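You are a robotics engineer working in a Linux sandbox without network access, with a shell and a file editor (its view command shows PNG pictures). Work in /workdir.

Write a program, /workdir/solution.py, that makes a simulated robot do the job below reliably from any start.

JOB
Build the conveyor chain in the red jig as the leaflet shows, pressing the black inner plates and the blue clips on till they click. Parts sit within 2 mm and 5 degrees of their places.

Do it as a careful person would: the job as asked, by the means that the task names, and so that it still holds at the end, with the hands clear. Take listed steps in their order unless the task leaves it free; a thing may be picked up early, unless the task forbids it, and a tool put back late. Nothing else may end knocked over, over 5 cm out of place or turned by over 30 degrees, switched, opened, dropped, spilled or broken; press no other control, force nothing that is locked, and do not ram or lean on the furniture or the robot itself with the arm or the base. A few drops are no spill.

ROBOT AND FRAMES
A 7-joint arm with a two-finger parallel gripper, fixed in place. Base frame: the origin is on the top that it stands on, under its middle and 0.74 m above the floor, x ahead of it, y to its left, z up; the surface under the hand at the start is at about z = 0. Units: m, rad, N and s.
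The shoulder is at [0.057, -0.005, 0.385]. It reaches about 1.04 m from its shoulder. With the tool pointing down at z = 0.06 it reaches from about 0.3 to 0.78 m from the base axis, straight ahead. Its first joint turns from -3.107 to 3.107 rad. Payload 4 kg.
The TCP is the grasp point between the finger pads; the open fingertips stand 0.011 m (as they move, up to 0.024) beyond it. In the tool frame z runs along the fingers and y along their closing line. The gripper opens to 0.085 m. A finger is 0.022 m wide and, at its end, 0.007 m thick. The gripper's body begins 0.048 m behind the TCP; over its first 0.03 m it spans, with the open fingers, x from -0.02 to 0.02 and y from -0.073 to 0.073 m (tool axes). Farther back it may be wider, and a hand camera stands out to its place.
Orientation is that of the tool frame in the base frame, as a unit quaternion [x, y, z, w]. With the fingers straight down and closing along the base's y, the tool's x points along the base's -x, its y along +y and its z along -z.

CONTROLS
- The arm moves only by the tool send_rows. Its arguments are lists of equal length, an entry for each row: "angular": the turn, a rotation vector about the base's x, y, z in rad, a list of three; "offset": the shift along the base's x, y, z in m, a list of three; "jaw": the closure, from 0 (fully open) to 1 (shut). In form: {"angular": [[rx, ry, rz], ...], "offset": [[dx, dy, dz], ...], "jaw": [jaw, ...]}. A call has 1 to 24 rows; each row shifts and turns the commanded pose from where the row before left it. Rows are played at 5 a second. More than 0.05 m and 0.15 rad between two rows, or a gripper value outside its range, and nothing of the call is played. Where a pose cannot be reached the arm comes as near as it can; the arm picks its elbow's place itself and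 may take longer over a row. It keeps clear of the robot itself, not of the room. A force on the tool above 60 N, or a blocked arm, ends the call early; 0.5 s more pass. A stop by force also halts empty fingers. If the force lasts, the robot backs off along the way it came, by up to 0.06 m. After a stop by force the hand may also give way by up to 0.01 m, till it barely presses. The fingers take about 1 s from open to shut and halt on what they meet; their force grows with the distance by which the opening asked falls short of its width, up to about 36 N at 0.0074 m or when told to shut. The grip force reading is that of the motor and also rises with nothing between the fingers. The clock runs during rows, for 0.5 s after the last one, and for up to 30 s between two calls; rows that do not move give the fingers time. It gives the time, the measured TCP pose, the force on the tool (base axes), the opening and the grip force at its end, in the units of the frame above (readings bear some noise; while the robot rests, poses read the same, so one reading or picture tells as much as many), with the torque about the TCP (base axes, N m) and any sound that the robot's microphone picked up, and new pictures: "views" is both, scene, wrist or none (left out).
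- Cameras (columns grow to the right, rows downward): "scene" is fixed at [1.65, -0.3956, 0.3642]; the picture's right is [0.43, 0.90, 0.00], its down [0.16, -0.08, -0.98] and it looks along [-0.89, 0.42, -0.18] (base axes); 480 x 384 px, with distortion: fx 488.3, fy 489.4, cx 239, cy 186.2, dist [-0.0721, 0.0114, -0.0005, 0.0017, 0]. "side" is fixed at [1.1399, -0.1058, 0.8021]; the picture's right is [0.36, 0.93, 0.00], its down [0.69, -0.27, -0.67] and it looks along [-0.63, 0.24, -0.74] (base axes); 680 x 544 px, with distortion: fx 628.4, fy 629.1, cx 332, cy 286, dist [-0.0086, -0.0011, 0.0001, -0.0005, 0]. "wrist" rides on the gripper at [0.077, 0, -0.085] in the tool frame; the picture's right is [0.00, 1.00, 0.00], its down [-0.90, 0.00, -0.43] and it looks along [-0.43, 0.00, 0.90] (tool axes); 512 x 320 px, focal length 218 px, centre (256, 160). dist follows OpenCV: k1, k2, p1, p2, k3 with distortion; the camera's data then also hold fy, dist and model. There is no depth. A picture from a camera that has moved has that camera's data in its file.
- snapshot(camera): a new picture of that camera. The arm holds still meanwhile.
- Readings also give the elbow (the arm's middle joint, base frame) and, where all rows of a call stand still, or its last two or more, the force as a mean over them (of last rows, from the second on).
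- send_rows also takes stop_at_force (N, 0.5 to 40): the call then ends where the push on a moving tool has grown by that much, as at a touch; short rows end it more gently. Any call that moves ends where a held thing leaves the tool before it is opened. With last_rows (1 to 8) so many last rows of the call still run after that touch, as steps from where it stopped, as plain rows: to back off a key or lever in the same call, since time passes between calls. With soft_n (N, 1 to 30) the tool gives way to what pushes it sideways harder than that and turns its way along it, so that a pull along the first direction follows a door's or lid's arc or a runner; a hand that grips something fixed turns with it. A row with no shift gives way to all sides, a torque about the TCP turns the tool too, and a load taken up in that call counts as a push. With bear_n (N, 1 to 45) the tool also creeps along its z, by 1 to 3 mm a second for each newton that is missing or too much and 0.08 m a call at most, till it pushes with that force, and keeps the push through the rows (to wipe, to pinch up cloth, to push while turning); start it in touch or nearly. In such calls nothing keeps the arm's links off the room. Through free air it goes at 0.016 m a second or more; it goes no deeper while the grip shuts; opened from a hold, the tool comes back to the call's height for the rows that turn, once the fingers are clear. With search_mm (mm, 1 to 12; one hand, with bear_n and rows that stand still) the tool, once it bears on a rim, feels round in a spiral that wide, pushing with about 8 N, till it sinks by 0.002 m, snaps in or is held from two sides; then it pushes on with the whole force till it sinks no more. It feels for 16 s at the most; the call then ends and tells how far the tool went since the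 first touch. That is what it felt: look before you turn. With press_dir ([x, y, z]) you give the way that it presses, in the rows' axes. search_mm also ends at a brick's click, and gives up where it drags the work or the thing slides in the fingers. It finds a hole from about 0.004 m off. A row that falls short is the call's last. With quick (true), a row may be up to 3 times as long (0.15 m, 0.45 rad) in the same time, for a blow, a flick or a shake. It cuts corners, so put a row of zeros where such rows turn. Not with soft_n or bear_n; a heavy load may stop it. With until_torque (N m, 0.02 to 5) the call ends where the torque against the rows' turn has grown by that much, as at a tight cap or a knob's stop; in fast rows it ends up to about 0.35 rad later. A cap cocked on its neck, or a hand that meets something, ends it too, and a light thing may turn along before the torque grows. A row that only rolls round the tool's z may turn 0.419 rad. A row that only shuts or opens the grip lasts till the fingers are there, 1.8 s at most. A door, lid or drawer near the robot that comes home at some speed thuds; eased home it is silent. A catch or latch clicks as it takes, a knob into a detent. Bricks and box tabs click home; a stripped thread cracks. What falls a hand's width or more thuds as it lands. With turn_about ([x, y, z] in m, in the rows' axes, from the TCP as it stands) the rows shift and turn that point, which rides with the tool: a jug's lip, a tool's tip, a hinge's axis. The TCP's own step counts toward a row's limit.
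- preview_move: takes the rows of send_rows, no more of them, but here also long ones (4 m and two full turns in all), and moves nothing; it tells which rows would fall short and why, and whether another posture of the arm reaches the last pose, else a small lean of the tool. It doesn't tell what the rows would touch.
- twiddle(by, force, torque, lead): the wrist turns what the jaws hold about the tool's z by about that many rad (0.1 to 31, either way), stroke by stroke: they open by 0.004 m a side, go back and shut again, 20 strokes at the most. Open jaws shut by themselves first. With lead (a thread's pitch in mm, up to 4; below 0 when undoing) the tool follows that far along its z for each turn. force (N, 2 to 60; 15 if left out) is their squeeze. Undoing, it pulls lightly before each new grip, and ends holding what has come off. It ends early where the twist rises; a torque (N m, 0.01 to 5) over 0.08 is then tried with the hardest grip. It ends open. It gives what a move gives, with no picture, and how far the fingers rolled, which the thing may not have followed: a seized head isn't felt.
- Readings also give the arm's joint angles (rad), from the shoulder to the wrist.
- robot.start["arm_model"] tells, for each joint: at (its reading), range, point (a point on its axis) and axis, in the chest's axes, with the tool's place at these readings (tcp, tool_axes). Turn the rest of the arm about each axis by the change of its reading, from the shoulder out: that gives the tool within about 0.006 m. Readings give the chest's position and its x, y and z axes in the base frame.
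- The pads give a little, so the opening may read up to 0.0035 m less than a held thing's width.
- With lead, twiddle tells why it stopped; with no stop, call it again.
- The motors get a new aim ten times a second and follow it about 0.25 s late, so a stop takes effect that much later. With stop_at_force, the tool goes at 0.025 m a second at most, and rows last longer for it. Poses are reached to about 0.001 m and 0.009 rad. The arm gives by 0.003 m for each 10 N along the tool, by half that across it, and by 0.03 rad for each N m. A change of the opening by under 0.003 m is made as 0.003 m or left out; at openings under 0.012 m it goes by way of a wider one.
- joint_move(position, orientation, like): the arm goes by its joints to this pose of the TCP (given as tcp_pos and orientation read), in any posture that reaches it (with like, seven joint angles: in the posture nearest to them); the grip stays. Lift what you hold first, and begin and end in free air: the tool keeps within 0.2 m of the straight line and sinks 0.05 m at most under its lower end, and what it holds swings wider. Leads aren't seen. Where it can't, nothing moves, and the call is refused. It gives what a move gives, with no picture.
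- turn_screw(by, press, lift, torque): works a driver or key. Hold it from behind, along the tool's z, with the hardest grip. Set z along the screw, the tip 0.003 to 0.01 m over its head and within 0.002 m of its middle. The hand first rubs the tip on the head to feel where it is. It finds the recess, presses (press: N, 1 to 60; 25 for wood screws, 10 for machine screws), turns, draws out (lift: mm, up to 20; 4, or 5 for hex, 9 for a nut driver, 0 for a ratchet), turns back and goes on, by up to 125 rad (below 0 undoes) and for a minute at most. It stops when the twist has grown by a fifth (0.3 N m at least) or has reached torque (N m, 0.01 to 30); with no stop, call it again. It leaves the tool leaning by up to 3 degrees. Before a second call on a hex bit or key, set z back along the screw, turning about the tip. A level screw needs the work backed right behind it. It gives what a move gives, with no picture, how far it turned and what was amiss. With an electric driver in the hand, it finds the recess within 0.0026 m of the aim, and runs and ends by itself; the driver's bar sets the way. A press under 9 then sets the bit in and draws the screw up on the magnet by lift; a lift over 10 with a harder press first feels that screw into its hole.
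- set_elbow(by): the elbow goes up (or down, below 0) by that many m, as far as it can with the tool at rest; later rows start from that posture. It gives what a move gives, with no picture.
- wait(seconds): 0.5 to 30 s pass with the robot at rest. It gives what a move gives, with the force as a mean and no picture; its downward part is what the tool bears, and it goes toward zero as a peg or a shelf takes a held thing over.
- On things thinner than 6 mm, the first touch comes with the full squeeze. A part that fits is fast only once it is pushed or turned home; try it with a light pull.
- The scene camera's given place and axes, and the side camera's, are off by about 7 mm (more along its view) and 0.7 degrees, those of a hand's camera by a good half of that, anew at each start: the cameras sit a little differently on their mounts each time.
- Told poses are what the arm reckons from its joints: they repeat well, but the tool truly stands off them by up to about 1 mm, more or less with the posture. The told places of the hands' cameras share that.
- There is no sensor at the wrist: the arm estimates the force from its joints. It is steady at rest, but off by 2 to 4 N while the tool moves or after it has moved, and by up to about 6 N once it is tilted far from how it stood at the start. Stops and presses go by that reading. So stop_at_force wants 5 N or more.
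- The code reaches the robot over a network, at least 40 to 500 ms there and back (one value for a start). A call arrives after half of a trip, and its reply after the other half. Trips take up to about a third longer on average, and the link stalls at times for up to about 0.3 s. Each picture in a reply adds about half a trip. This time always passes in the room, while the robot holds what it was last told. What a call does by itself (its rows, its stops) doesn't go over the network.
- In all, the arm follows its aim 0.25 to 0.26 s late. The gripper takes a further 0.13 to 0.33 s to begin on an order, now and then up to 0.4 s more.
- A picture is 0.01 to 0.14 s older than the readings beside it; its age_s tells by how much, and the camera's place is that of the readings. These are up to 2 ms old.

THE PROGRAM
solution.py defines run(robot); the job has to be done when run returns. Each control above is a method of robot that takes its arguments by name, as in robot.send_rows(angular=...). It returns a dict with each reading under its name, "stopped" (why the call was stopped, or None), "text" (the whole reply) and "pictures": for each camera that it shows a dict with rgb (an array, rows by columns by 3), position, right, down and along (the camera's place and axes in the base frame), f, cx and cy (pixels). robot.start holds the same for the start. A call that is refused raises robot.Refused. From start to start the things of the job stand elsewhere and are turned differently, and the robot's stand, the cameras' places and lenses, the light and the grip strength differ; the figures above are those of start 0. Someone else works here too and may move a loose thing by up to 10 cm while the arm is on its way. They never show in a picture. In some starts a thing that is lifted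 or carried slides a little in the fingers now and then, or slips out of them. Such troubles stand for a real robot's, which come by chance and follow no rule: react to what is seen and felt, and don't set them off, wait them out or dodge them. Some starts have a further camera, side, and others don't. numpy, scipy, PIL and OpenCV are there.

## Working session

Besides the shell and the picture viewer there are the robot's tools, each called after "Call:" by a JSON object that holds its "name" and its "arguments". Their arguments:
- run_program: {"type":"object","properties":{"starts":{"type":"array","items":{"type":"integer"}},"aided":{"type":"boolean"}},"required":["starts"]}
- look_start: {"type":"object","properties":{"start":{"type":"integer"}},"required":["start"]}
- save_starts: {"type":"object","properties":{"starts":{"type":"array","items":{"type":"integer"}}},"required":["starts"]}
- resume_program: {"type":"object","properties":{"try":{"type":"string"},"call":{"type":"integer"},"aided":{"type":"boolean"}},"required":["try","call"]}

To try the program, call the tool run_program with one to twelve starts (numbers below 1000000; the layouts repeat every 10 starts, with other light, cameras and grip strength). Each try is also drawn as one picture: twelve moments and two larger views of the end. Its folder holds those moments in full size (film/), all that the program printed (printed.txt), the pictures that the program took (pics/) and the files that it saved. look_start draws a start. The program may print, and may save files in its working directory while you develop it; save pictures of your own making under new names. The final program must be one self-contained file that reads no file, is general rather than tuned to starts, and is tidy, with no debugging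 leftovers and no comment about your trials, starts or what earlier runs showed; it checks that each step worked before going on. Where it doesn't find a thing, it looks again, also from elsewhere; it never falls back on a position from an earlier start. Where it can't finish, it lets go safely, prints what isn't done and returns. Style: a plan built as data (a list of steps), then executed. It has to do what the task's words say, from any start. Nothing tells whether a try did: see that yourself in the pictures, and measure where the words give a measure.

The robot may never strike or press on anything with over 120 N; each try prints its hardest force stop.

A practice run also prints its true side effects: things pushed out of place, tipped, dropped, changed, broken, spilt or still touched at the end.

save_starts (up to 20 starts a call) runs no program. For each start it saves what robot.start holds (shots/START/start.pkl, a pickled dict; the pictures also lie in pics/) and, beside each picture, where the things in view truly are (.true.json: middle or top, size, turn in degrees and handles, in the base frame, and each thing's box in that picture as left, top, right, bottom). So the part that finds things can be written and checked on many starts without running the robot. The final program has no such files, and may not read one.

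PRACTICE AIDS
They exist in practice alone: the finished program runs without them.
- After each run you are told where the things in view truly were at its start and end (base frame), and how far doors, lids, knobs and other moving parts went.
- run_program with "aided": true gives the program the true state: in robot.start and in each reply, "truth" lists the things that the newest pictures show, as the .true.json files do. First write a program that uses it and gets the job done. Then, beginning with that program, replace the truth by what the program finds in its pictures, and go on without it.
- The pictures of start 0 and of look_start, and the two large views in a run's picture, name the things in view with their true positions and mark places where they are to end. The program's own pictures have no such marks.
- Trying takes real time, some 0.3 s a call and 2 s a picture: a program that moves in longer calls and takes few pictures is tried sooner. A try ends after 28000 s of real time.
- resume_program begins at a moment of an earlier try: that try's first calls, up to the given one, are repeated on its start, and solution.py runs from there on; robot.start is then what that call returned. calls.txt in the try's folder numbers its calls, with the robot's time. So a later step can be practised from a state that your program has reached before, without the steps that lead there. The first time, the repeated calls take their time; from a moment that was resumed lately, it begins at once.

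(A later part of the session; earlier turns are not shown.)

```bash
cd /workdir; ls runs/003_start0 runs/003_start0/pics | tr '\n' ' '; cut -c1-420 runs/003_start0/printed.txt; head -5 runs/003_start0/calls.txt | cut -c1-300
```

```text
runs/003_start0: calls.txt film film.png log.pkl pics printed.txt solution.py  runs/003_start0/pics: 000_scene.json 000_scene.png 000_side.json 000_side.png 000_wrist.json 000_wrist.png 001_wrist.json 001_wrist.png 002_wrist.json 002_wrist.png 003_wrist.json 003_wrist.png 004_wrist.json 004_wrist.png 006_wrist.json 006_wrist.png 007_wrist.json 007_wrist.png 008_wrist.json 008_wrist.png 009_wrist.json 009_wrist.png 012_wrist.json 012_wrist.png 013_wrist.json 013_wrist.png 016_wrist.json 016_wrist.png 017_wrist.json 017_wrist.png 018_wrist.json 018_wrist.png 020_wrist.json 020_wrist.png 021_wrist.json 021_wrist.png 022_wrist.json 022_wrist.png 024_wrist.json 024_wrist.png 025_wrist.json 025_wrist.png 031_wrist.json 031_wrist.png 035_wrist.json 035_wrist.png /workdir/runs/003_start0 ['.link', 'solution.py', 'printed.txt', 'pics'] True 2 3.13.15 (main, Aug  5 2026, 12:25:43) [GCC 15.3.0]
['Refused', 'start']
jig high goal [0.5  0.17 0.2 ] err [-0.2  0.7  0.3] [ 0.    -0.002  0.   ] None 1.8
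t: 1.8
tcp_pos: [0.4998, 0.1707, 0.2003]
orientation: [0.0, 1.0, 0.0, 0.001]
ft_force: [0.6, 0.6, -1.9]
torque: [-0.13, 0.14, -0.06]
finger_gap: 0.0852
gripper_force: 0.0
joint angles: [-0.148, 0.806, -0.864, 1.695, 0.721, 0.986, 2.159]
elbow: [0.3559, -0.0521, 0.6791]
joints allow a turn about the tool's z of: [6.283, -1.222]
chest position: [-0.0001, -0.0001, 0.3848]
chest axes: [[1.0, 0.0001, 0.0], [-0.0001, 1.0, 0.0], [0.0, 0.0, 1.0]]
dict_keys(['stopped', 'text', 't', 'tcp_pos', 'orientation', 'ft_force', 'torque', 'finger_gap', 'gripper_force', 'joint angles', 'elbow', "joints allow a turn about the tool's z of", 'chest position', 'chest axes', 'truth', 'pictures'])
jig goal [0.5  0.17 0.1 ] err [ 0.5 -0.5 -0.4] [0.    0.002 0.   ] None 3.2
jig goal [0.45 0.17 0.06] err [-0.5  0.5  0.6] [0. 0. 0.] None 4.4
jig goal [0.62 0.17 0.06] err [ 0.5 -0.4 -0.8] [ 0.     0.002 -0.002] None 6.2
jig goal [0.55 0.17 0.06] err [-0.6  0.1  0.3] [ 0.0015 -0.0068 -0.0024] None 7.8
jig goal [0.55 0.17 0.15] err [0.8 0.  0.6] [-0.0026  0.0034  0.0067] None 9.2
pin goal [0.43  0.047 0.08 ] err [-0.6  0.2 -0.4] [ 0.004  0.002 -0.002] None 11.2
pin goal [0.414 0.047 0.05 ] err [0.9 0.3 3.1] [ 0.0014 -0.0156 -0.1408] None 14.8
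pin goal [0.414 0.047 0.12 ] err [  0.4   0.4 -63.9] [-0.0014 -0.0156 -0.1408] None 15.7
roller goal [0.4  0.27 0.1 ] err [ 0.1 -0.9 -0.1] [-0.008  0.     0.   ] None 18.6
roller goal [0.42 0.27 0.04] err [ 0.2  0.4 -0.3] [0.004 0.004 0.002] None 19.9
roller goal [0.4  0.27 0.12] err [-0.4  0.3  0.3] [ 0.002 -0.008  0.002] None 21.2
board goal [0.32 0.18 0.12] err [-0.1 -0.6  0.5] [0.    0.002 0.002] None 22.8
board goal [0.31  0.18  0.055] err [-0.3  0.6 -0.4] [-0.002  0.004 -0.006] None 24.1
board goal [0.31 0.25 0.1 ] err [ 0.2  0.2 -0.3] [-0.002  0.004  0.002] None 25.5
board goal [0.21  0.27  0.055] err [ 0.4 -1.4 -0.3] [ 0.002 -0.008  0.002] None 26.9
board goal [0.3  0.27 0.2 ] err [-0.4  1.2  0.6] [ 0.004  0.004 -0.008] None 28.7
bush goal [0.75 0.11 0.15] err [-0.6 -1.2 -0.3] [-0.004  0.     0.008] None 32.2
bush goal [0.78 0.11 0.06] err [-22.4  -0.3  61.3] [ 0.0006 -0.214   0.004 ] None 33.7
up goal [0.6  0.11 0.2 ] err [ 0.2 -0.2 -0.5] [-0.004  0.002 -0.004] None 36.4
0.2 0.0684 0.0 38.0
0.4 0.0512 0.1 39.5
0.5 0.0424 0.0 41.1
0.6 0.0344 0.0 42.4
0.7 0.0252 0.2 44.0
0.8 0.0172 0.0 45.8
0.9 0.0088 0.1 47.4
1.0 0.0 28.5 49.1
{'stopped': None, 'text': 'would fall short: row 1, 2 (row 1: joint 4 at its end (1 is at the shoulder); short by 0.113 m and 0.0 rad; no clear posture reaches the last pose from here; it does with the tool turned by [-0.367, 0.367, 0.0] rad about the base axes)', 'would fall short': 'row 1, 2 (row 1: joint 4 at its end (1 is at the shoulder); short by 0.113 m and 0.0 rad; no clear posture reaches the last pose from 
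1 1.8 s send_rows
2 3.2 s send_rows
3 4.4 s send_rows
4 6.2 s send_rows
5 7.8 s send_rows
```

```bash
cd /workdir; cat > mont.py <<'E'
import sys,cv2,numpy as np
def mont(files,out,cols=2,s=1.5,crop=None):
    ims=[]
    for f in files:
        i=cv2.imread(f) if isinstance(f,str) else f
        if crop: i=i[crop[1]:crop[3],crop[0]:crop[2]]
        i=cv2.resize(i,None,fx=s,fy=s,interpolation=cv2.INTER_CUBIC)
        if isinstance(f,str): cv2.putText(i,f.split('/')[-1],(3,14),0,0.5,(0,255,255),1)
        ims.append(i)
    while len(ims)%cols: ims.append(ims[0]*0)
    cv2.imwrite(out,np.vstack([np.hstack(ims[i:i+cols]) for i in range(0,len(ims),cols)]))
E
python3 -c "
from mont import *
d='runs/003_start0/pics/'
mont([d+'%03d_wrist.png'%i for i in (3,4,6,7)],'tmp/a.png',2,1.9)
mont([d+'%03d_wrist.png'%i for i in (9,13,18,21)],'tmp/b.png',2,1.9)
mont([d+'%03d_wrist.png'%i for i in (17,25,31,35)],'tmp/c.png',2,1.5)
"
```

```text
(no output)
```

View /workdir/tmp/a.png

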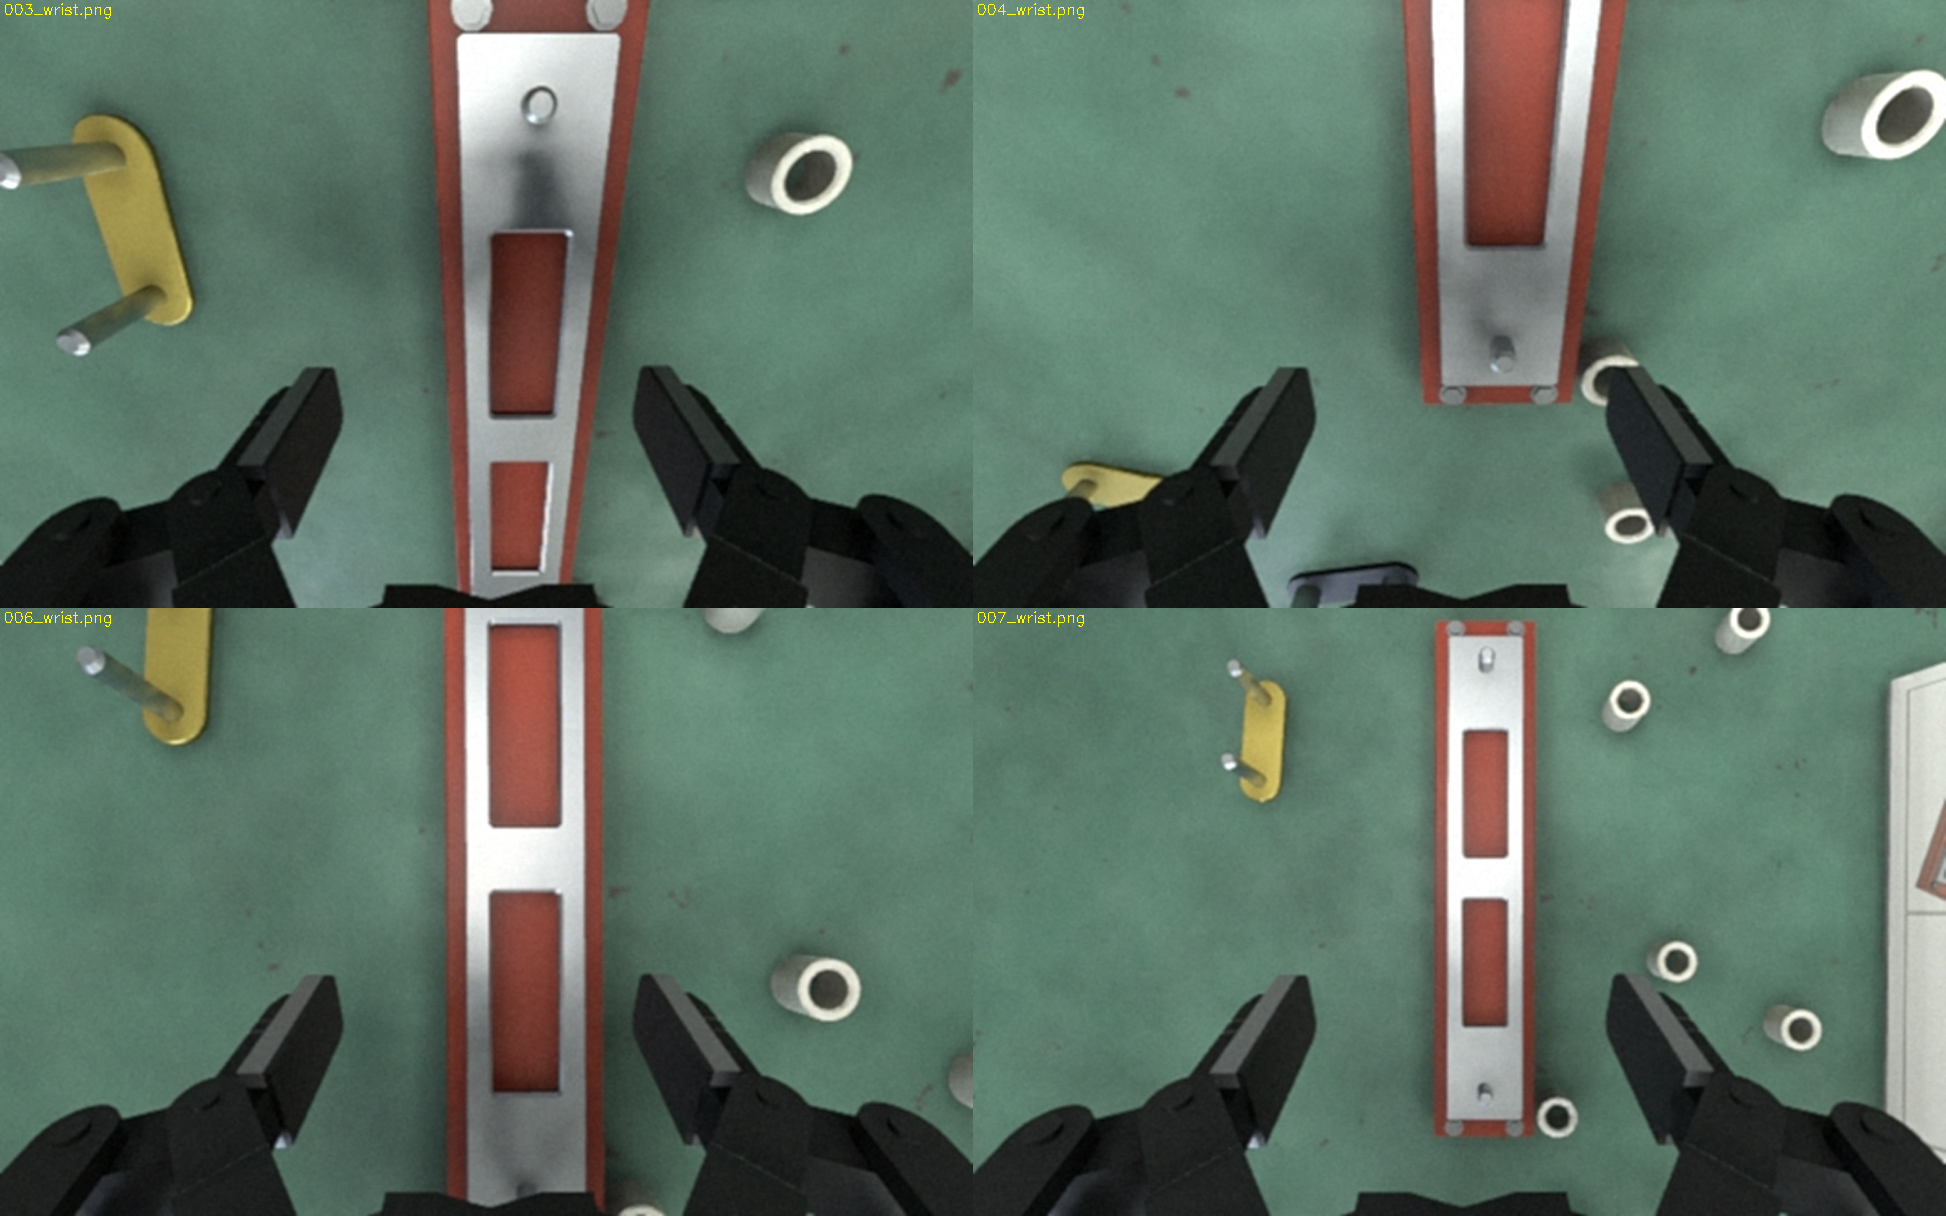

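View /workdir/tmp/b.png

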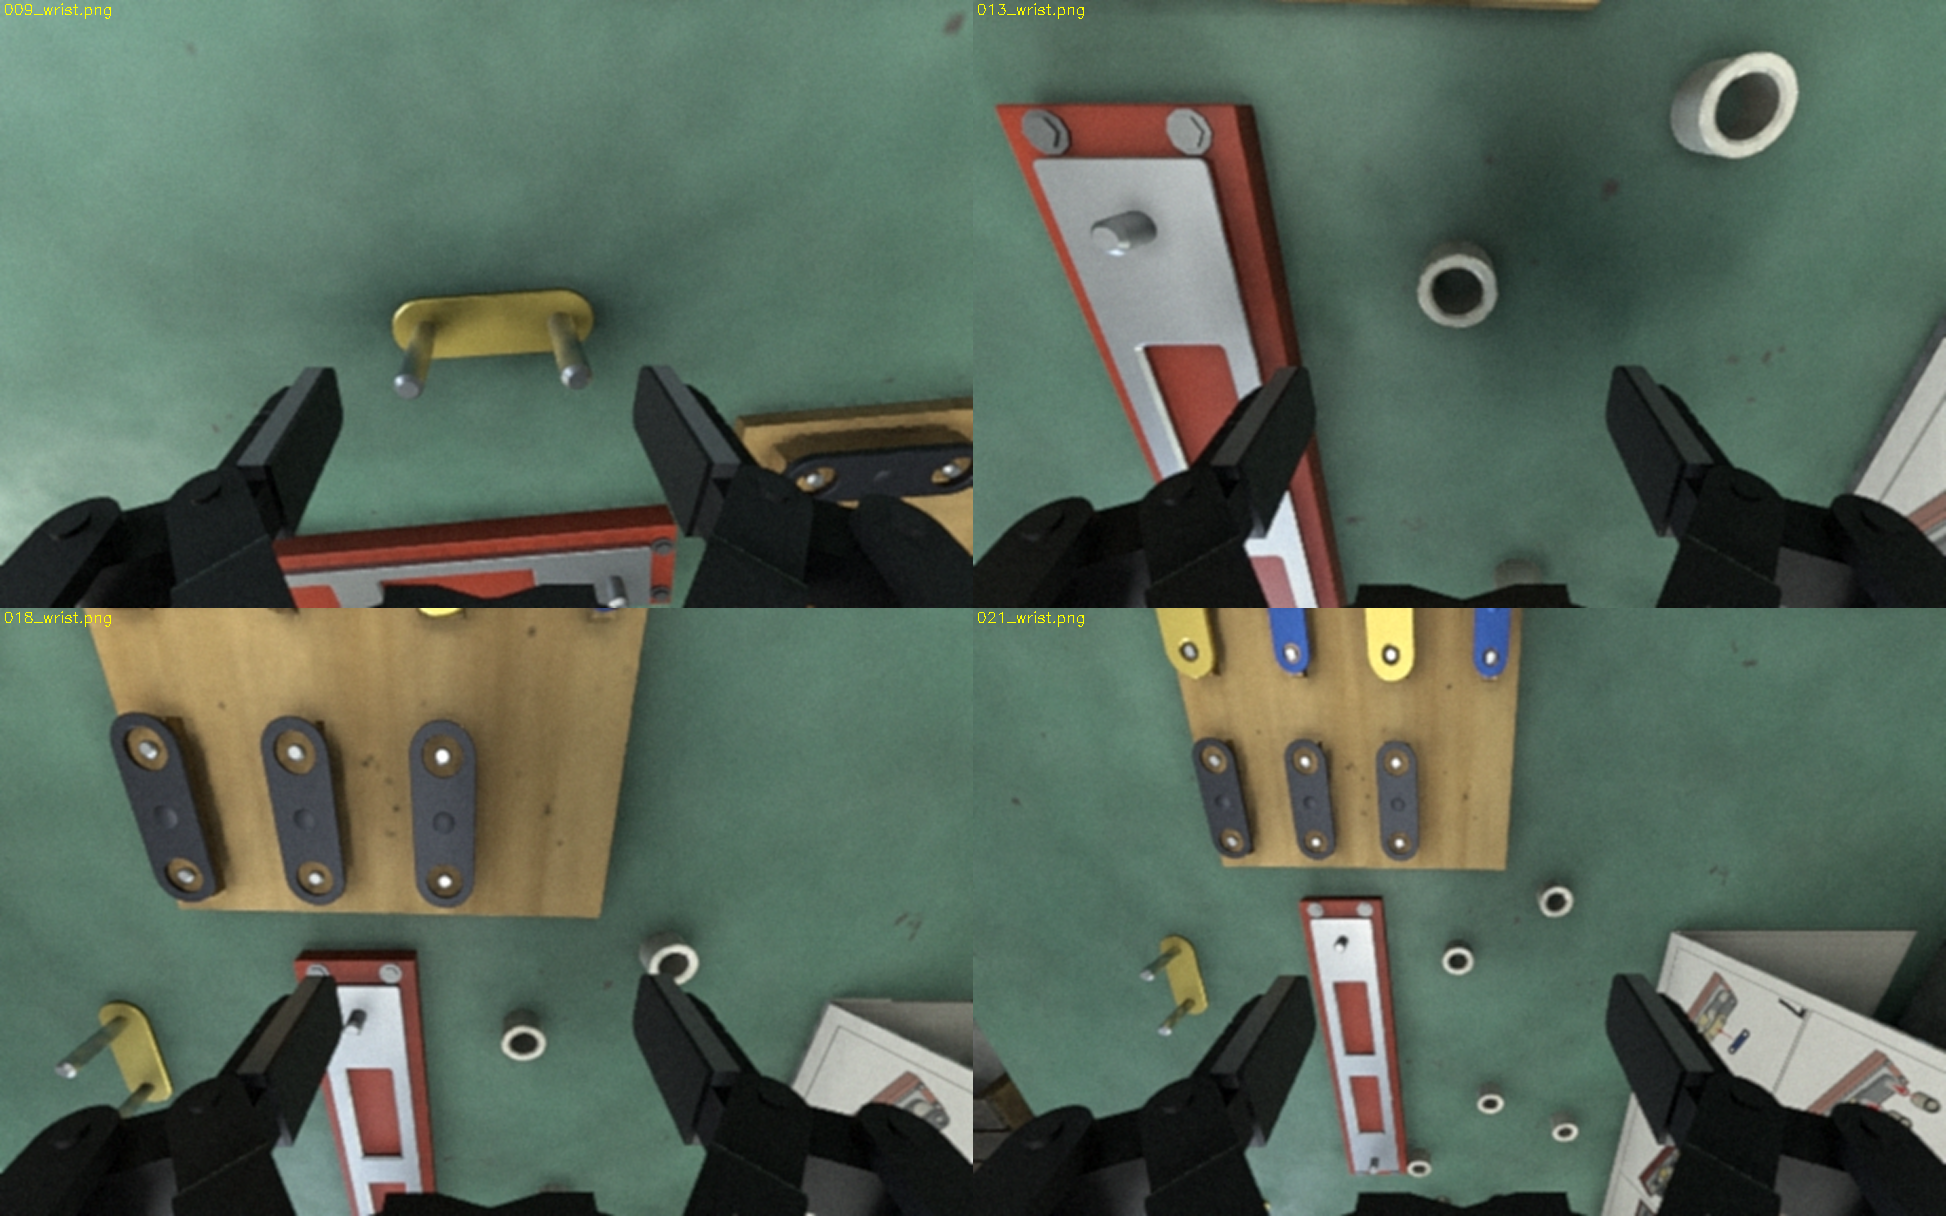

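View /workdir/tmp/c.png

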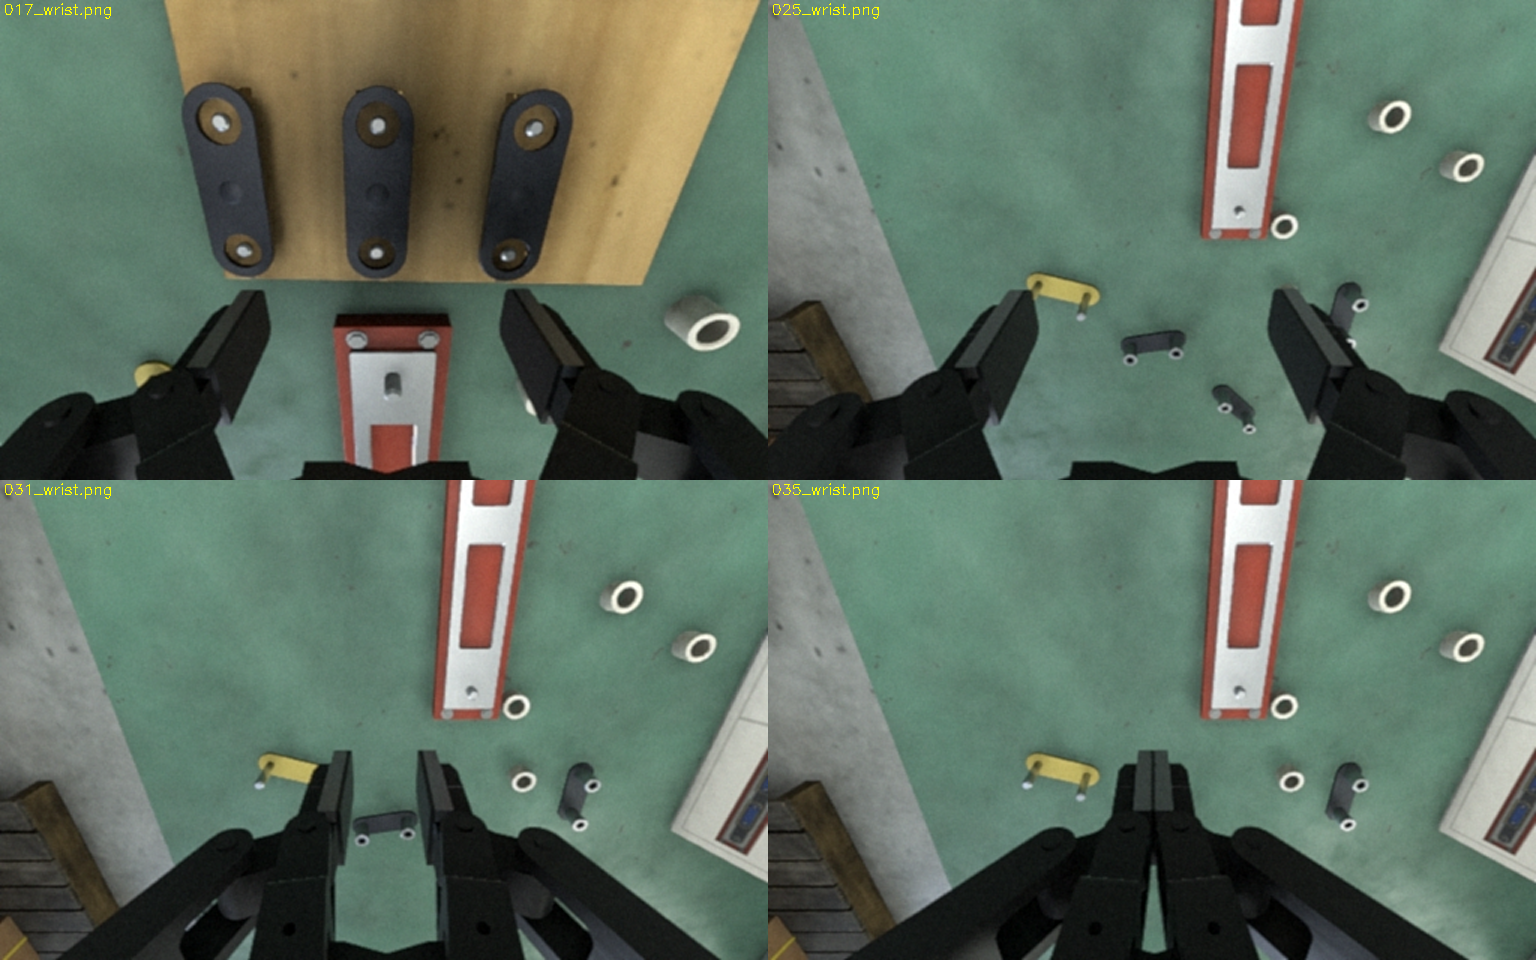

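```bash
cd /workdir; cat > geo.py <<'E'
import pickle,cv2,numpy as np
def load(i): return pickle.load(open(f'/workdir/shots/{i}/start.pkl','rb'))
def proj(p,X):
    X=np.asarray(X,float)-p['position']
    x,y,z=X@p['right'],X@p['down'],X@p['along']
    x=x/z;y=y/z
    if 'dist' in p:
        k1,k2,p1,p2,k3=p['dist'];r2=x*x+y*y;g=1+k1*r2+k2*r2**2+k3*r2**3
        x,y=x*g+2*p1*x*y+p2*(r2+2*x*x),y*g+p1*(r2+2*y*y)+2*p2*x*y
    return np.stack([p['cx']+p['f']*x,p['cy']+p.get('fy',p['f'])*y],-1)
def ortho(p,z,x0,x1,y0,y1,res,grid=0.05,img=None):
    xs=np.arange(x1,x0,-res);ys=np.arange(y1,y0,-res)
    X=np.stack(np.broadcast_arrays(xs[:,None],ys[None,:],z),-1)
    uv=proj(p,X).astype(np.float32)
    im=cv2.remap(np.ascontiguousarray(p['rgb'][...,::-1]),uv[...,0],uv[...,1],cv2.INTER_CUBIC)
    if grid:
        for x in np.arange(np.ceil(x0/grid)*grid,x1,grid):
            r=int((x1-x)/res);cv2.line(im,(0,r),(8,r),(0,255,255),1);cv2.putText(im,'%.2f'%x,(10,r+4),0,0.35,(0,255,255),1)
            for y in np.arange(np.ceil(y0/grid)*grid,y1,grid):
                c=int((y1-y)/res);cv2.circle(im,(c,r),1,(0,255,255),-1)
        for y in np.arange(np.ceil(y0/grid)*grid,y1,grid):
            c=int((y1-y)/res);cv2.putText(im,'%.2f'%y,(c-14,12),0,0.33,(0,255,255),1)
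    return im
E
python3 -c "
from geo import *
from mont import *
ims=[ortho(load(i)['pictures']['side'],0.1,-0.2,0.25,-0.25,0.3,0.001) for i in (4,8,2,1,7,9)]
mont(ims,'tmp/a.png',3,1)
ims=[load(i)['pictures']['scene']['rgb'][...,::-1] for i in (8,)]
mont([ims[0][120:330,0:280]],'tmp/b.png',1,4)
"
```

```text
(no output)
```

View /workdir/tmp/a.png

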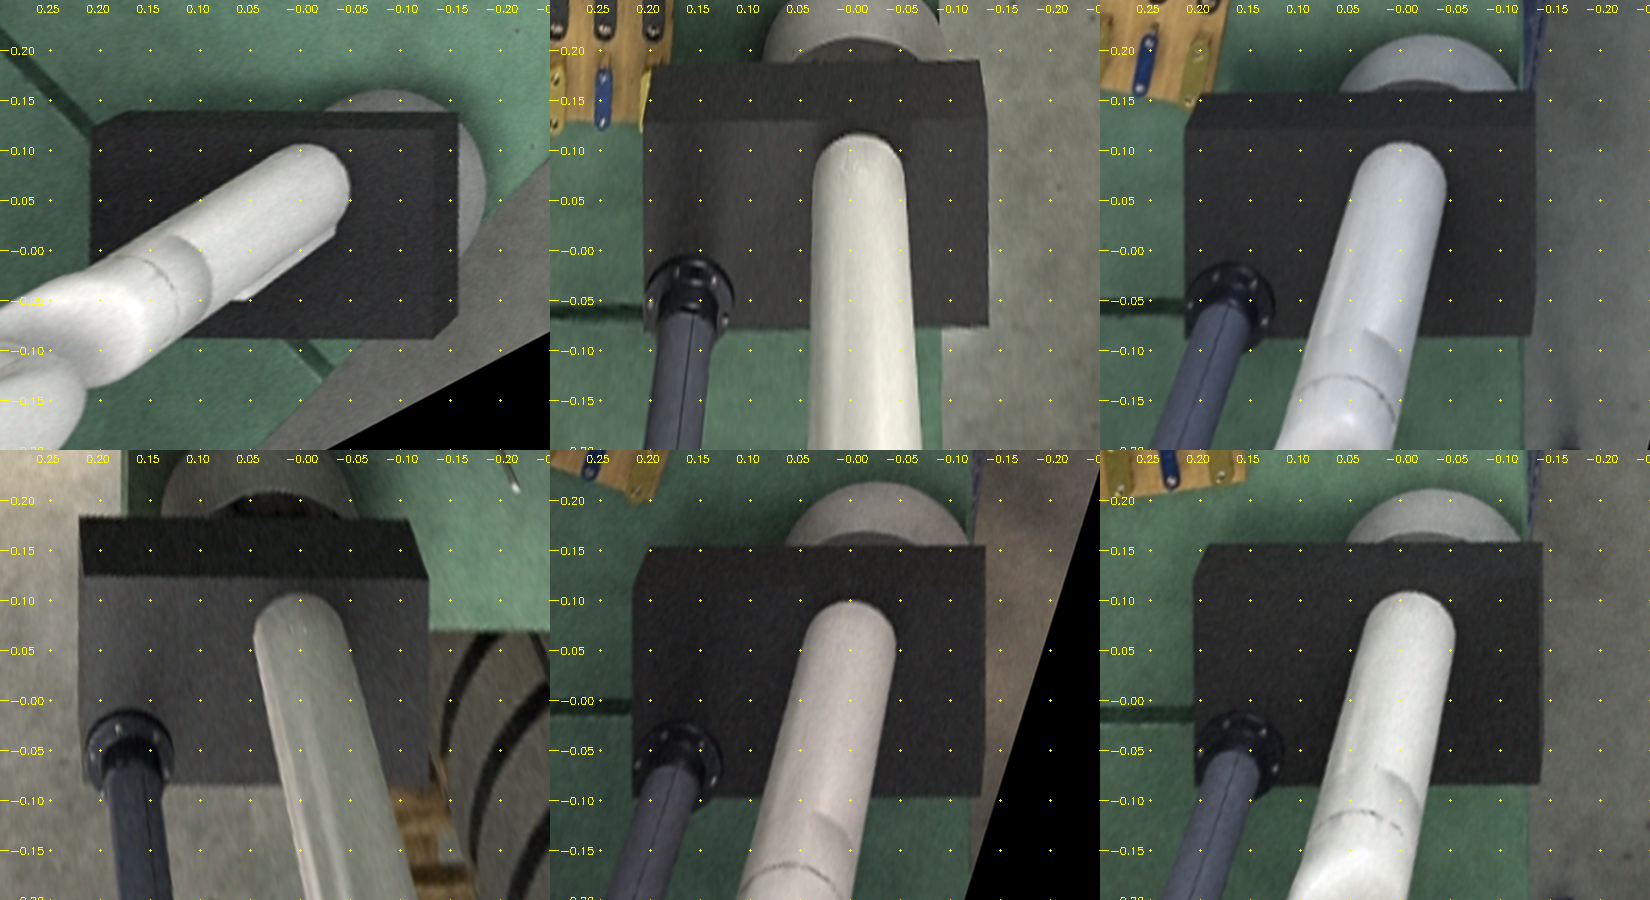

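View /workdir/tmp/b.png

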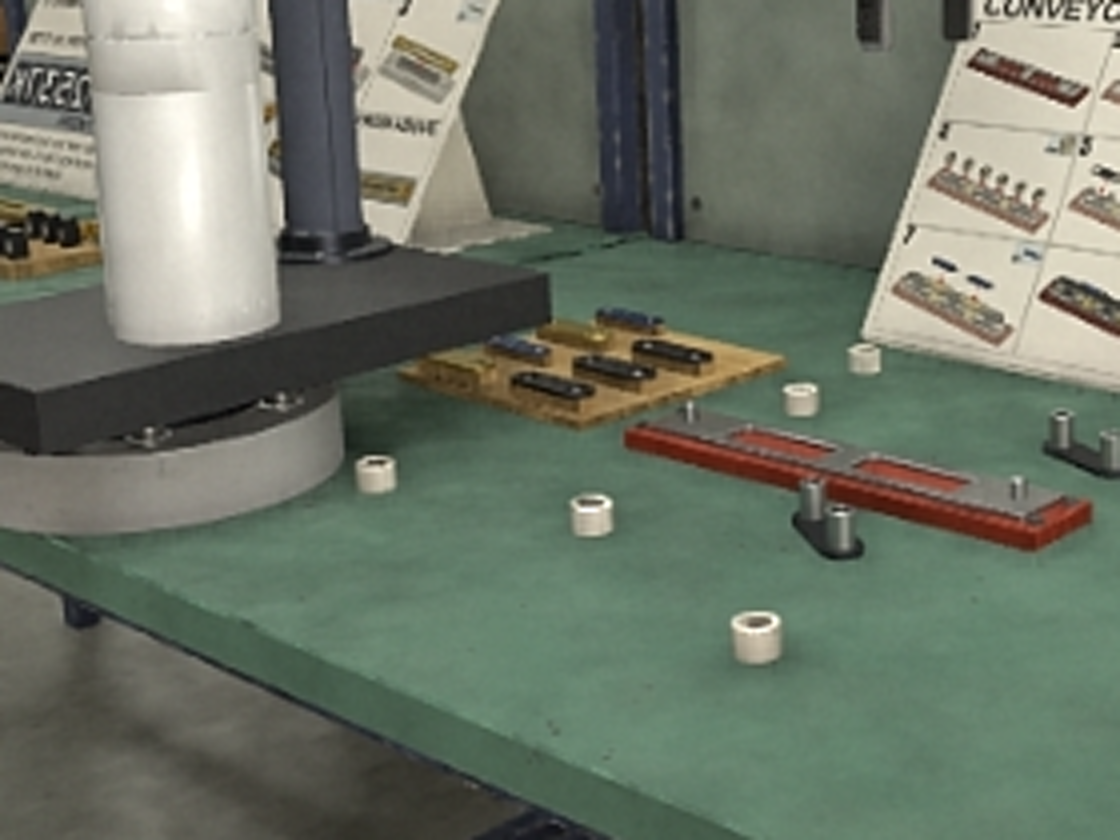

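```bash
cd /workdir
python3 - <<'E'
import pickle,numpy as np
from scipy.spatial.transform import Rotation as Rot
from geo import *
np.set_printoptions(precision=4,suppress=True,linewidth=150)
def zero_model(s):
    m=s['arm_model'];at=np.array(m['at']);P=np.array(m['point'])+np.array(s['chest position']);A=np.array(m['axis']);A/=np.linalg.norm(A,axis=1)[:,None]
    tcp=np.array(m['tcp'])+np.array(s['chest position']);Rt=np.array(m['tool_axes']).T
    R=np.eye(3);t=np.zeros(3);out=[]
    for i in range(7):
        out.append((R@P[i]+t,R@A[i]))
        Ri=Rot.from_rotvec(-A[i]*at[i]).as_matrix()
        t=t+R@(P[i]-Ri@P[i]);R=R@Ri
    return out,R@tcp+t,R@Rt
for i in (0,1,8):
    o,t,R=zero_model(load(i))
    for p,a in o: print(p,a)
    print(t,R.ravel())
log=pickle.load(open('runs/003_start0/log.pkl','rb'))
for tag,r in log[:20]:
    print(tag,r['tcp_pos'],r['joint angles'],r['elbow'],r["joints allow a turn about the tool's z of"] if "joints allow a turn about the tool's z of" in r else None)
    if 'wrist' in r['pictures']:
        p=r['pictures']['wrist'];R=Rot.from_quat(r['orientation']).as_matrix()
        print('      cam',R.T@(p['position']-r['tcp_pos']),R.T@p['along'],R.T@p['right'])
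print(log[7][1]['text']);print(log[8][1]['text']);print(log[18][1]['text'])
E
```

```text
[ 0.0599 -0.0001  0.2565] [0. 0. 1.]
[ 0.0599 -0.0055  0.3848] [-0.0001  1.      0.    ]
[ 0.0599 -0.0119  0.5952] [ 0.  0. -1.]
[ 0.0599 -0.0055  0.8056] [-0.  1.  0.]
[0.0598 0.0009 1.014 ] [ 0.  0. -1.]
[0.0599 0.0012 1.1199] [-0.  1. -0.]
[0.0598 0.0013 1.2873] [ 0.0001 -0.     -1.    ]
[0.0597 0.0013 1.4294] [-1.      0.0001 -0.0001 -0.0001 -1.      0.     -0.      0.      1.    ]
[ 0.0598 -0.0001  0.2565] [0. 0. 1.]
[ 0.0598 -0.0055  0.3848] [-0.  1.  0.]
[ 0.0597 -0.0118  0.5952] [ 0.0001 -0.     -1.    ]
[ 0.0597 -0.0054  0.8056] [-0.  1. -0.]
[0.0598 0.0009 1.014 ] [ 0.  0. -1.]
[0.0598 0.0012 1.12  ] [ 0.  1. -0.]
[0.0598 0.0013 1.2874] [ 0.0001 -0.     -1.    ]
[0.0597 0.0012 1.4295] [-1.      0.     -0.0001 -0.     -1.      0.     -0.0001  0.      1.    ]
[ 0.06   -0.0001  0.2566] [0. 0. 1.]
[ 0.0601 -0.0055  0.3849] [0. 1. 0.]
[ 0.06   -0.0118  0.5953] [ 0.0001  0.     -1.    ]
[ 0.0599 -0.0055  0.8057] [0. 1. 0.]
[0.0599 0.0009 1.0141] [ 0.0001  0.0001 -1.    ]
[0.0599 0.0011 1.1201] [-0.0001  1.      0.    ]
[0.0599 0.0012 1.2876] [ 0.      0.0001 -1.    ]
[0.06   0.0011 1.4296] [-1.      0.     -0.     -0.     -1.     -0.0001 -0.     -0.0001  1.    ]
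jig high [0.4998, 0.1707, 0.2003] [-0.148, 0.806, -0.864, 1.695, 0.721, 0.986, 2.159] [0.3559, -0.0521, 0.6791] [6.283, -1.222]
      cam [ 0.0764  0.     -0.0854] [-0.4295  0.0003  0.9031] [-0.0008  1.     -0.0008]
jig [0.5005, 0.1695, 0.0996] [-0.073, 0.962, -0.719, 1.751, 0.873, 0.782, 2.047] [0.4008, -0.0318, 0.6289] [6.283, -1.222]
      cam [ 0.0767 -0.0003 -0.0854] [-0.4305 -0.0003  0.9025] [-0.0006  1.     -0.0001]
jig [0.4495, 0.1705, 0.0606] [0.009, 0.963, -0.607, 1.92, 0.997, 0.595, 1.848] [0.4041, -0.004, 0.6279] [6.283, -1.396]
      cam [ 0.0765 -0.0005 -0.0855] [-0.4293 -0.0004  0.9031] [-0.0008  1.      0.0001]
jig [0.6205, 0.1696, 0.0592] [-0.051, 1.192, -0.721, 1.292, 0.84, 0.967, 2.311] [0.449, -0.026, 0.5441] [6.283, -0.873]
      cam [ 0.0763 -0.0005 -0.0857] [-0.4297  0.0008  0.9029] [ 0.0007  1.     -0.0005]
jig [0.5494, 0.1701, 0.0603] [-0.026, 1.349, -0.791, 1.0, 0.613, 1.435, 2.515] [0.4689, -0.018, 0.481] [6.283, -0.698]
      cam [ 0.0769 -0.0005 -0.0856] [-0.4296  0.0004  0.903 ] [ 0.0009  1.     -0.    ]
jig [0.5508, 0.17, 0.1506] [-0.026, 1.225, -0.822, 0.974, 0.555, 1.583, 2.519] [0.4541, -0.0181, 0.5319] [6.283, -0.698]
      cam [ 0.0767 -0.0005 -0.0855] [-0.4301  0.0011  0.9028] [ 0.0001  1.     -0.0012]
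pin [0.4294, 0.0472, 0.0796] [-0.314, 0.878, -0.627, 2.096, 1.077, 0.532, 2.009] [0.3639, -0.1049, 0.6561] [6.283, -1.222]
      cam [ 0.0763 -0.0005 -0.0853] [-0.4296  0.0005  0.9031] [-0.0001  1.     -0.0005]
pin [0.4149, 0.0473, 0.0531] [-0.634, 1.436, -1.307, 2.15, 1.618, 1.278, 3.063] [0.3889, -0.255, 0.4471] [6.109, 0.0]
      cam [ 0.077  -0.0003 -0.0855] [-0.4306  0.0006  0.9026] [ 0.0002  1.     -0.0005]
pin [0.4144, 0.0474, 0.0561] [-0.62, 1.374, -1.255, 2.152, 1.592, 1.201, 3.063] [0.3892, -0.2469, 0.4739] [6.109, 0.0]
roller [0.4001, 0.2691, 0.0999] [-0.024, 1.285, -1.292, 1.874, 1.367, 1.236, 1.368] [0.462, -0.02, 0.509] [6.283, -1.745]
      cam [ 0.077  -0.0004 -0.0854] [-0.4302  0.0005  0.9027] [ 0.0004  1.     -0.0004]
roller [0.4202, 0.2704, 0.0397] [-0.024, 1.401, -1.213, 1.819, 1.482, 1.182, 1.4] [0.473, -0.02, 0.4609] [6.283, -1.571]
      cam [ 0.0767 -0.0004 -0.0856] [-0.4298  0.0003  0.9029] [-0.0002  1.     -0.0005]
roller [0.3996, 0.2703, 0.1203] [-0.038, 1.258, -1.335, 1.881, 1.342, 1.26, 1.374] [0.4581, -0.026, 0.52] [6.283, -1.745]
board [0.3199, 0.1794, 0.1205] [-0.202, 1.197, -1.361, 2.26, 1.398, 1.178, 1.159] [0.4391, -0.089, 0.5439] [6.283, -1.92]
      cam [ 0.0765 -0.0002 -0.0852] [-0.43    0.0011  0.9028] [-0.0005  1.     -0.0016]
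board [0.3097, 0.1806, 0.0546] [-0.134, 1.335, -1.206, 2.292, 1.627, 1.145, 1.011] [0.463, -0.064, 0.489] [4.014, -1.92]
      cam [ 0.0764 -0.0003 -0.0854] [-0.4305  0.0007  0.9025] [ 0.0001  1.     -0.0007]
board [0.3102, 0.2502, 0.0997] [0.014, 1.258, -1.312, 2.143, 1.431, 1.19, 1.054] [0.4591, -0.0039, 0.5198] [6.283, -1.92]
      cam [ 0.0764 -0.0004 -0.0856] [-0.4306  0.002   0.9026] [ 0.0003  1.     -0.0021]
board [0.2104, 0.2686, 0.0547] [0.3, 1.351, -1.222, 2.3, 1.644, 1.171, 0.565] [0.454, 0.1119, 0.4819] [3.491, -2.443]
      cam [ 0.0767 -0.0002 -0.0854] [-0.4296  0.0013  0.9031] [ 0.0008  1.     -0.0011]
board [0.2996, 0.2712, 0.2006] [0.014, 1.103, -1.531, 2.053, 1.164, 1.323, 1.129] [0.433, -0.0059, 0.58] [6.283, -2.094]
      cam [ 0.0766 -0.0005 -0.0856] [-0.43    0.0006  0.9028] [0.0018 1.     0.0001]
bush [0.7494, 0.1088, 0.1497] [-0.073, 1.431, -1.377, 0.581, 1.337, 1.585, 2.653] [0.4741, -0.041, 0.4501] [5.76, -0.349]
      cam [ 0.0766 -0.0003 -0.0855] [-0.4295  0.0003  0.903 ] [-0.0001  1.     -0.0004]
bush [0.7576, 0.1097, 0.1213] [0.127, 1.518, -1.347, 0.084, 1.325, 1.689, 2.934] [0.4782, 0.043, 0.4129] [5.934, -0.175]
      cam [ 0.0765 -0.0004 -0.0855] [-0.4282  0.0001  0.9036] [-0.0011  1.     -0.0007]
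up [0.6002, 0.1098, 0.1995] [-0.365, 1.258, -1.449, 1.375, 1.241, 1.518, 2.155] [0.428, -0.1522, 0.5201] [6.283, -0.873]
      cam [ 0.0767 -0.0006 -0.0852] [-0.4301  0.0018  0.9028] [ 0.0001  1.     -0.002 ]
t: 14.8
tcp_pos: [0.4149, 0.0473, 0.0531]
orientation: [-0.655, 0.755, -0.005, 0.006]
ft_force: [-0.1, -0.9, -0.1]
torque: [0.08, -0.03, -0.03]
finger_gap: 0.0852
gripper_force: 0.1
joint angles: [-0.634, 1.436, -1.307, 2.15, 1.618, 1.278, 3.063]
elbow: [0.3889, -0.255, 0.4471]
out of reach, approached as far as the arm can: row 12 (row 12: joint 7 at its end (1 is at the shoulder); short by 0.003 m and 0.14 rad)
joints allow a turn about the tool's z of: [6.109, 0.0]
chest position: [-0.0001, -0.0001, 0.3848]
chest axes: [[1.0, 0.0, 0.0], [0.0, 1.0, 0.0], [0.0, 0.0, 1.0]]
t: 15.7
tcp_pos: [0.4144, 0.0474, 0.0561]
orientation: [-0.655, 0.755, -0.006, 0.005]
ft_force: [0.5, 0.5, 0.4]
torque: [-0.11, 0.15, -0.06]
finger_gap: 0.0852
gripper_force: 0.1
joint angles: [-0.62, 1.374, -1.255, 2.152, 1.592, 1.201, 3.063]
elbow: [0.3892, -0.2469, 0.4739]
out of reach, approached as far as the arm can: row 1 (row 1: joint 7 at its end (1 is at the shoulder); short by 0.031 m and 0.07 rad)
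joints allow a turn about the tool's z of: [6.109, 0.0]
chest position: [-0.0001, -0.0001, 0.3848]
chest axes: [[1.0, 0.0, 0.0], [0.0, 1.0, 0.0], [0.0, 0.0, 1.0]]
t: 33.7
tcp_pos: [0.7576, 0.1097, 0.1213]
orientation: [-0.002, 0.999, 0.0, -0.043]
ft_force: [2.0, 1.4, 0.3]
torque: [-0.18, 0.44, -0.02]
finger_gap: 0.0852
gripper_force: 0.1
joint angles: [0.127, 1.518, -1.347, 0.084, 1.325, 1.689, 2.934]
elbow: [0.4782, 0.043, 0.4129]
out of reach, approached as far as the arm can: row 2 (row 2: joint 4 at its end (1 is at the shoulder); short by 0.03 m and 0.105 rad)
joints allow a turn about the tool's z of: [5.934, -0.175]
chest position: [-0.0001, -0.0001, 0.3848]
chest axes: [[1.0, 0.0, 0.0], [0.0, 1.0, 0.0], [0.0, 0.0, 1.0]]
```

```bash
cd /workdir; cat > xlib.py <<'E'
import os, pickle, time, sys
import numpy as np
from scipy.spatial.transform import Rotation as Rot
np.set_printoptions(precision=4,suppress=True,linewidth=170)
def rz(a): c,s=np.cos(a),np.sin(a); return np.array([[c,-s,0],[s,c,0],[0,0,1.]])
def ry(a): c,s=np.cos(a),np.sin(a); return np.array([[c,0,s],[0,1.,0],[-s,0,c]])
def rx(a): c,s=np.cos(a),np.sin(a); return np.array([[1.,0,0],[0,c,-s],[0,s,c]])
def hand(yaw,pitch=0.0):
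    "camera side points along yaw; pitch>0 points the fingers toward that side"
    return rz(yaw)@np.diag([1.,-1,-1])@ry(pitch)
S=np.array([.06,0,.385]);L1,L2,L3=.4208,.3143,.3095
def ik(p,R,psi,flip=1):
    W=np.asarray(p)-L3*R[:,2];v=W-S;d=np.linalg.norm(v);n=v/d
    c=(d*d-L1*L1-L2*L2)/(2*L1*L2)
    if abs(c)>1: return None
    q4=np.arccos(c);a=(d*d+L1*L1-L2*L2)/(2*d);h=np.sqrt(max(L1*L1-a*a,0))
    up=np.array([0,0,1.])-n*n[2];up/=np.linalg.norm(up)
    E=S+a*n+h*(np.cos(psi)*up+np.sin(psi)*np.cross(up,n))
    u=(E-S)/L1;q1=np.arctan2(u[1],u[0]);q2=np.arccos(u[2]);R2=rz(q1)@ry(q2)
    f=R2.T@(W-E);q3=-np.arctan2(f[1],f[0]);R4=R2@rz(-q3)@ry(q4)
    M=R4.T@R@np.diag([-1.,-1,1])
    q6=flip*np.arccos(np.clip(M[2,2],-1,1));q5=-np.arctan2(flip*M[1,2],flip*M[0,2]);q7=-np.arctan2(flip*M[2,1],-flip*M[2,0])
    return np.array([q1,q2,q3,q4,q5,q6,q7])
def best(p,R):
    b=None
    for psi in np.arange(-1.2,1.21,0.1):
        for fl in (1,-1):
            q=ik(p,R,psi,fl)
            if q is None: return None
            c=psi**2+30*max(0,0.5-abs(q[5]))**2+30*max(0,abs(q[6])-2.3)**2+30*max(0,abs(q[4])-2.3)**2+30*max(0,abs(q[5])-1.8)**2+(0.5 if fl<0 else 0)
            if b is None or c<b[0]: b=(c,q)
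    return b[1]
class X:
    def __init__(s,robot):
        s.robot=robot;s.r=robot.start;s.log=[('start',dict(robot.start))];s.jaw=0.0
        s.p=np.array(s.r['tcp_pos']);s.R=Rot.from_quat(s.r['orientation']).as_matrix()
    def rep(s,tag,r):
        s.r=r;s.log.append((tag,dict(r)))
        e=(Rot.from_quat(r['orientation'])*Rot.from_matrix(s.R).inv()).as_rotvec()
        extra=[l for l in r['text'].split('\n') if l.split(':')[0] not in ('t','tcp_pos','orientation','ft_force','torque','finger_gap','gripper_force','joint angles','elbow','chest position','chest axes',"joints allow a turn about the tool's z of")]
        print(tag,'t',r['t'],'p',r['tcp_pos'],'e',np.round((np.array(r['tcp_pos'])-s.p)*1000,1),np.round(e*1000),'F',r['ft_force'],'gap',r['finger_gap'],r['gripper_force'],'q',np.round(r['joint angles'],2),r['stopped'] or '',extra or '')
        return r
    def resync(s):
        s.p=np.array(s.r['tcp_pos']);s.R=Rot.from_quat(s.r['orientation']).as_matrix()
    def go(s,p,R=None,jaw=None,views='none',tag='go',step=0.04,still=1,**kw):
        R=s.R if R is None else R
        if jaw is not None: s.jaw=jaw
        d=np.array(p)-s.p; w=Rot.from_matrix(R@s.R.T).as_rotvec()
        n=int(max(1,np.ceil(np.linalg.norm(d)/step),np.ceil(np.linalg.norm(w)/0.14)))
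        z=[[0,0,0]]*still
        r=s.robot.send_rows(angular=[(w/n).tolist()]*n+z,offset=[(d/n).tolist()]*n+z,jaw=[s.jaw]*(n+still),views=views,**kw)
        s.p=np.array(p,float);s.R=R
        s.rep(tag,r)
        if r['stopped'] or 'out of reach' in r['text']: s.resync()
        return r
    def jm(s,p,R,tag='jm'):
        q=best(p,R);print('   like',np.round(q,2))
        r=s.robot.joint_move(position=list(map(float,p)),orientation=Rot.from_matrix(R).as_quat().tolist(),like=q.tolist())
        s.p=np.array(p,float);s.R=R
        return s.rep(tag,r)
    def save(s): pickle.dump(s.log,open('log.pkl','wb'))
E
cat > solution.py <<'E'
import sys; sys.path.insert(0,'/workdir')
from xlib import *
def run(robot):
    x=X(robot)
    try:
        x.jm([0.45,0.17,0.15],hand(0))
        x.go([0.42,0.18,0.16],hand(0,0.44),views='wrist',tag='jig')
        x.go([0.40,0.18,0.06],hand(0,0.44),views='wrist',tag='jig')
        x.go([0.48,0.18,0.06],hand(0,0.44),views='wrist',tag='jig')
        x.go([0.56,0.18,0.06],hand(0,0.44),views='wrist',tag='jig')
        x.go([0.56,0.18,0.06],hand(0,0),views='wrist',tag='jig')
        for i in range(3): x.go(x.p+[0.0003,0,0],tag='small')
        for i in range(3): x.go(x.p+[0,0.0003,0],tag='small')
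        for i in range(2): x.go(x.p+[0,0,0],tag='zero')
        x.go([0.48,0.18,0.07],hand(0,0),views='wrist',tag='jig')
        x.go([0.48,0.16,0.09],hand(1.57,0),views='wrist',tag='jig')
        x.go([0.48,0.16,0.09],hand(1.57,0.4),views='wrist',tag='jig')
        x.go([0.48,0.18,0.12],hand(0,0),tag='jig')
        x.go([0.48,0.20,0.09],hand(-1.57,0),views='wrist',tag='jig')
        x.go([0.48,0.22,0.09],hand(-1.57,0.4),views='wrist',tag='jig')
        x.go([0.40,0.21,0.05],hand(-1.57,0),views='wrist',tag='jig')
        x.go([0.40,0.21,0.15],hand(0,0),tag='up')
        x.jm([0.35,0.047,0.15],hand(0,0))
        x.go([0.37,0.047,0.06],hand(0,0),views='wrist',tag='pin')
        x.go([0.414,0.07,0.06],hand(-1.57,0),views='wrist',tag='pin')
        x.go([0.414,0.047,0.06],hand(-1.57,-0.4),views='wrist',tag='pin')
        x.go([0.414,0.047,0.15],hand(0,0),tag='up')
        x.jm([0.70,0.109,0.15],hand(0,0.3))
        x.go([0.74,0.109,0.04],hand(0,0.44),views='wrist',tag='bush')
        x.go([0.77,0.109,0.04],hand(0,0.2),views='wrist',tag='bush')
        x.go([0.745,0.109,0.04],hand(0,0.0),views='wrist',tag='bush')
        x.go([0.72,0.109,0.15],hand(0,0.2),tag='up')
        x.jm([0.5,0.299,0.15],hand(0,0.2))
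        x.go([0.505,0.299,0.035],hand(0,0.44),views='wrist',tag='roller')
        x.go([0.54,0.299,0.035],hand(0,0),views='wrist',tag='roller')
        x.go([0.5,0.25,0.15],hand(0,0),tag='up')
        x.jm([0.17,0.27,0.15],hand(0,0))
        x.go([0.14,0.29,0.06],hand(0,0),views='wrist',tag='board')
        x.go([0.17,0.29,0.06],hand(0,-0.3),views='wrist',tag='board')
        x.go([0.17,0.28,0.06],hand(1.57,-0.2),views='wrist',tag='board')
        x.go([0.25,0.26,0.06],hand(1.57,-0.3),views='wrist',tag='board')
        x.go([0.24,0.235,0.06],hand(0,0),views='wrist',tag='board')
        x.go([0.3,0.25,0.2],hand(0,0),views='both',tag='up')
    finally: x.save()
E
```

```text
(no output)
```

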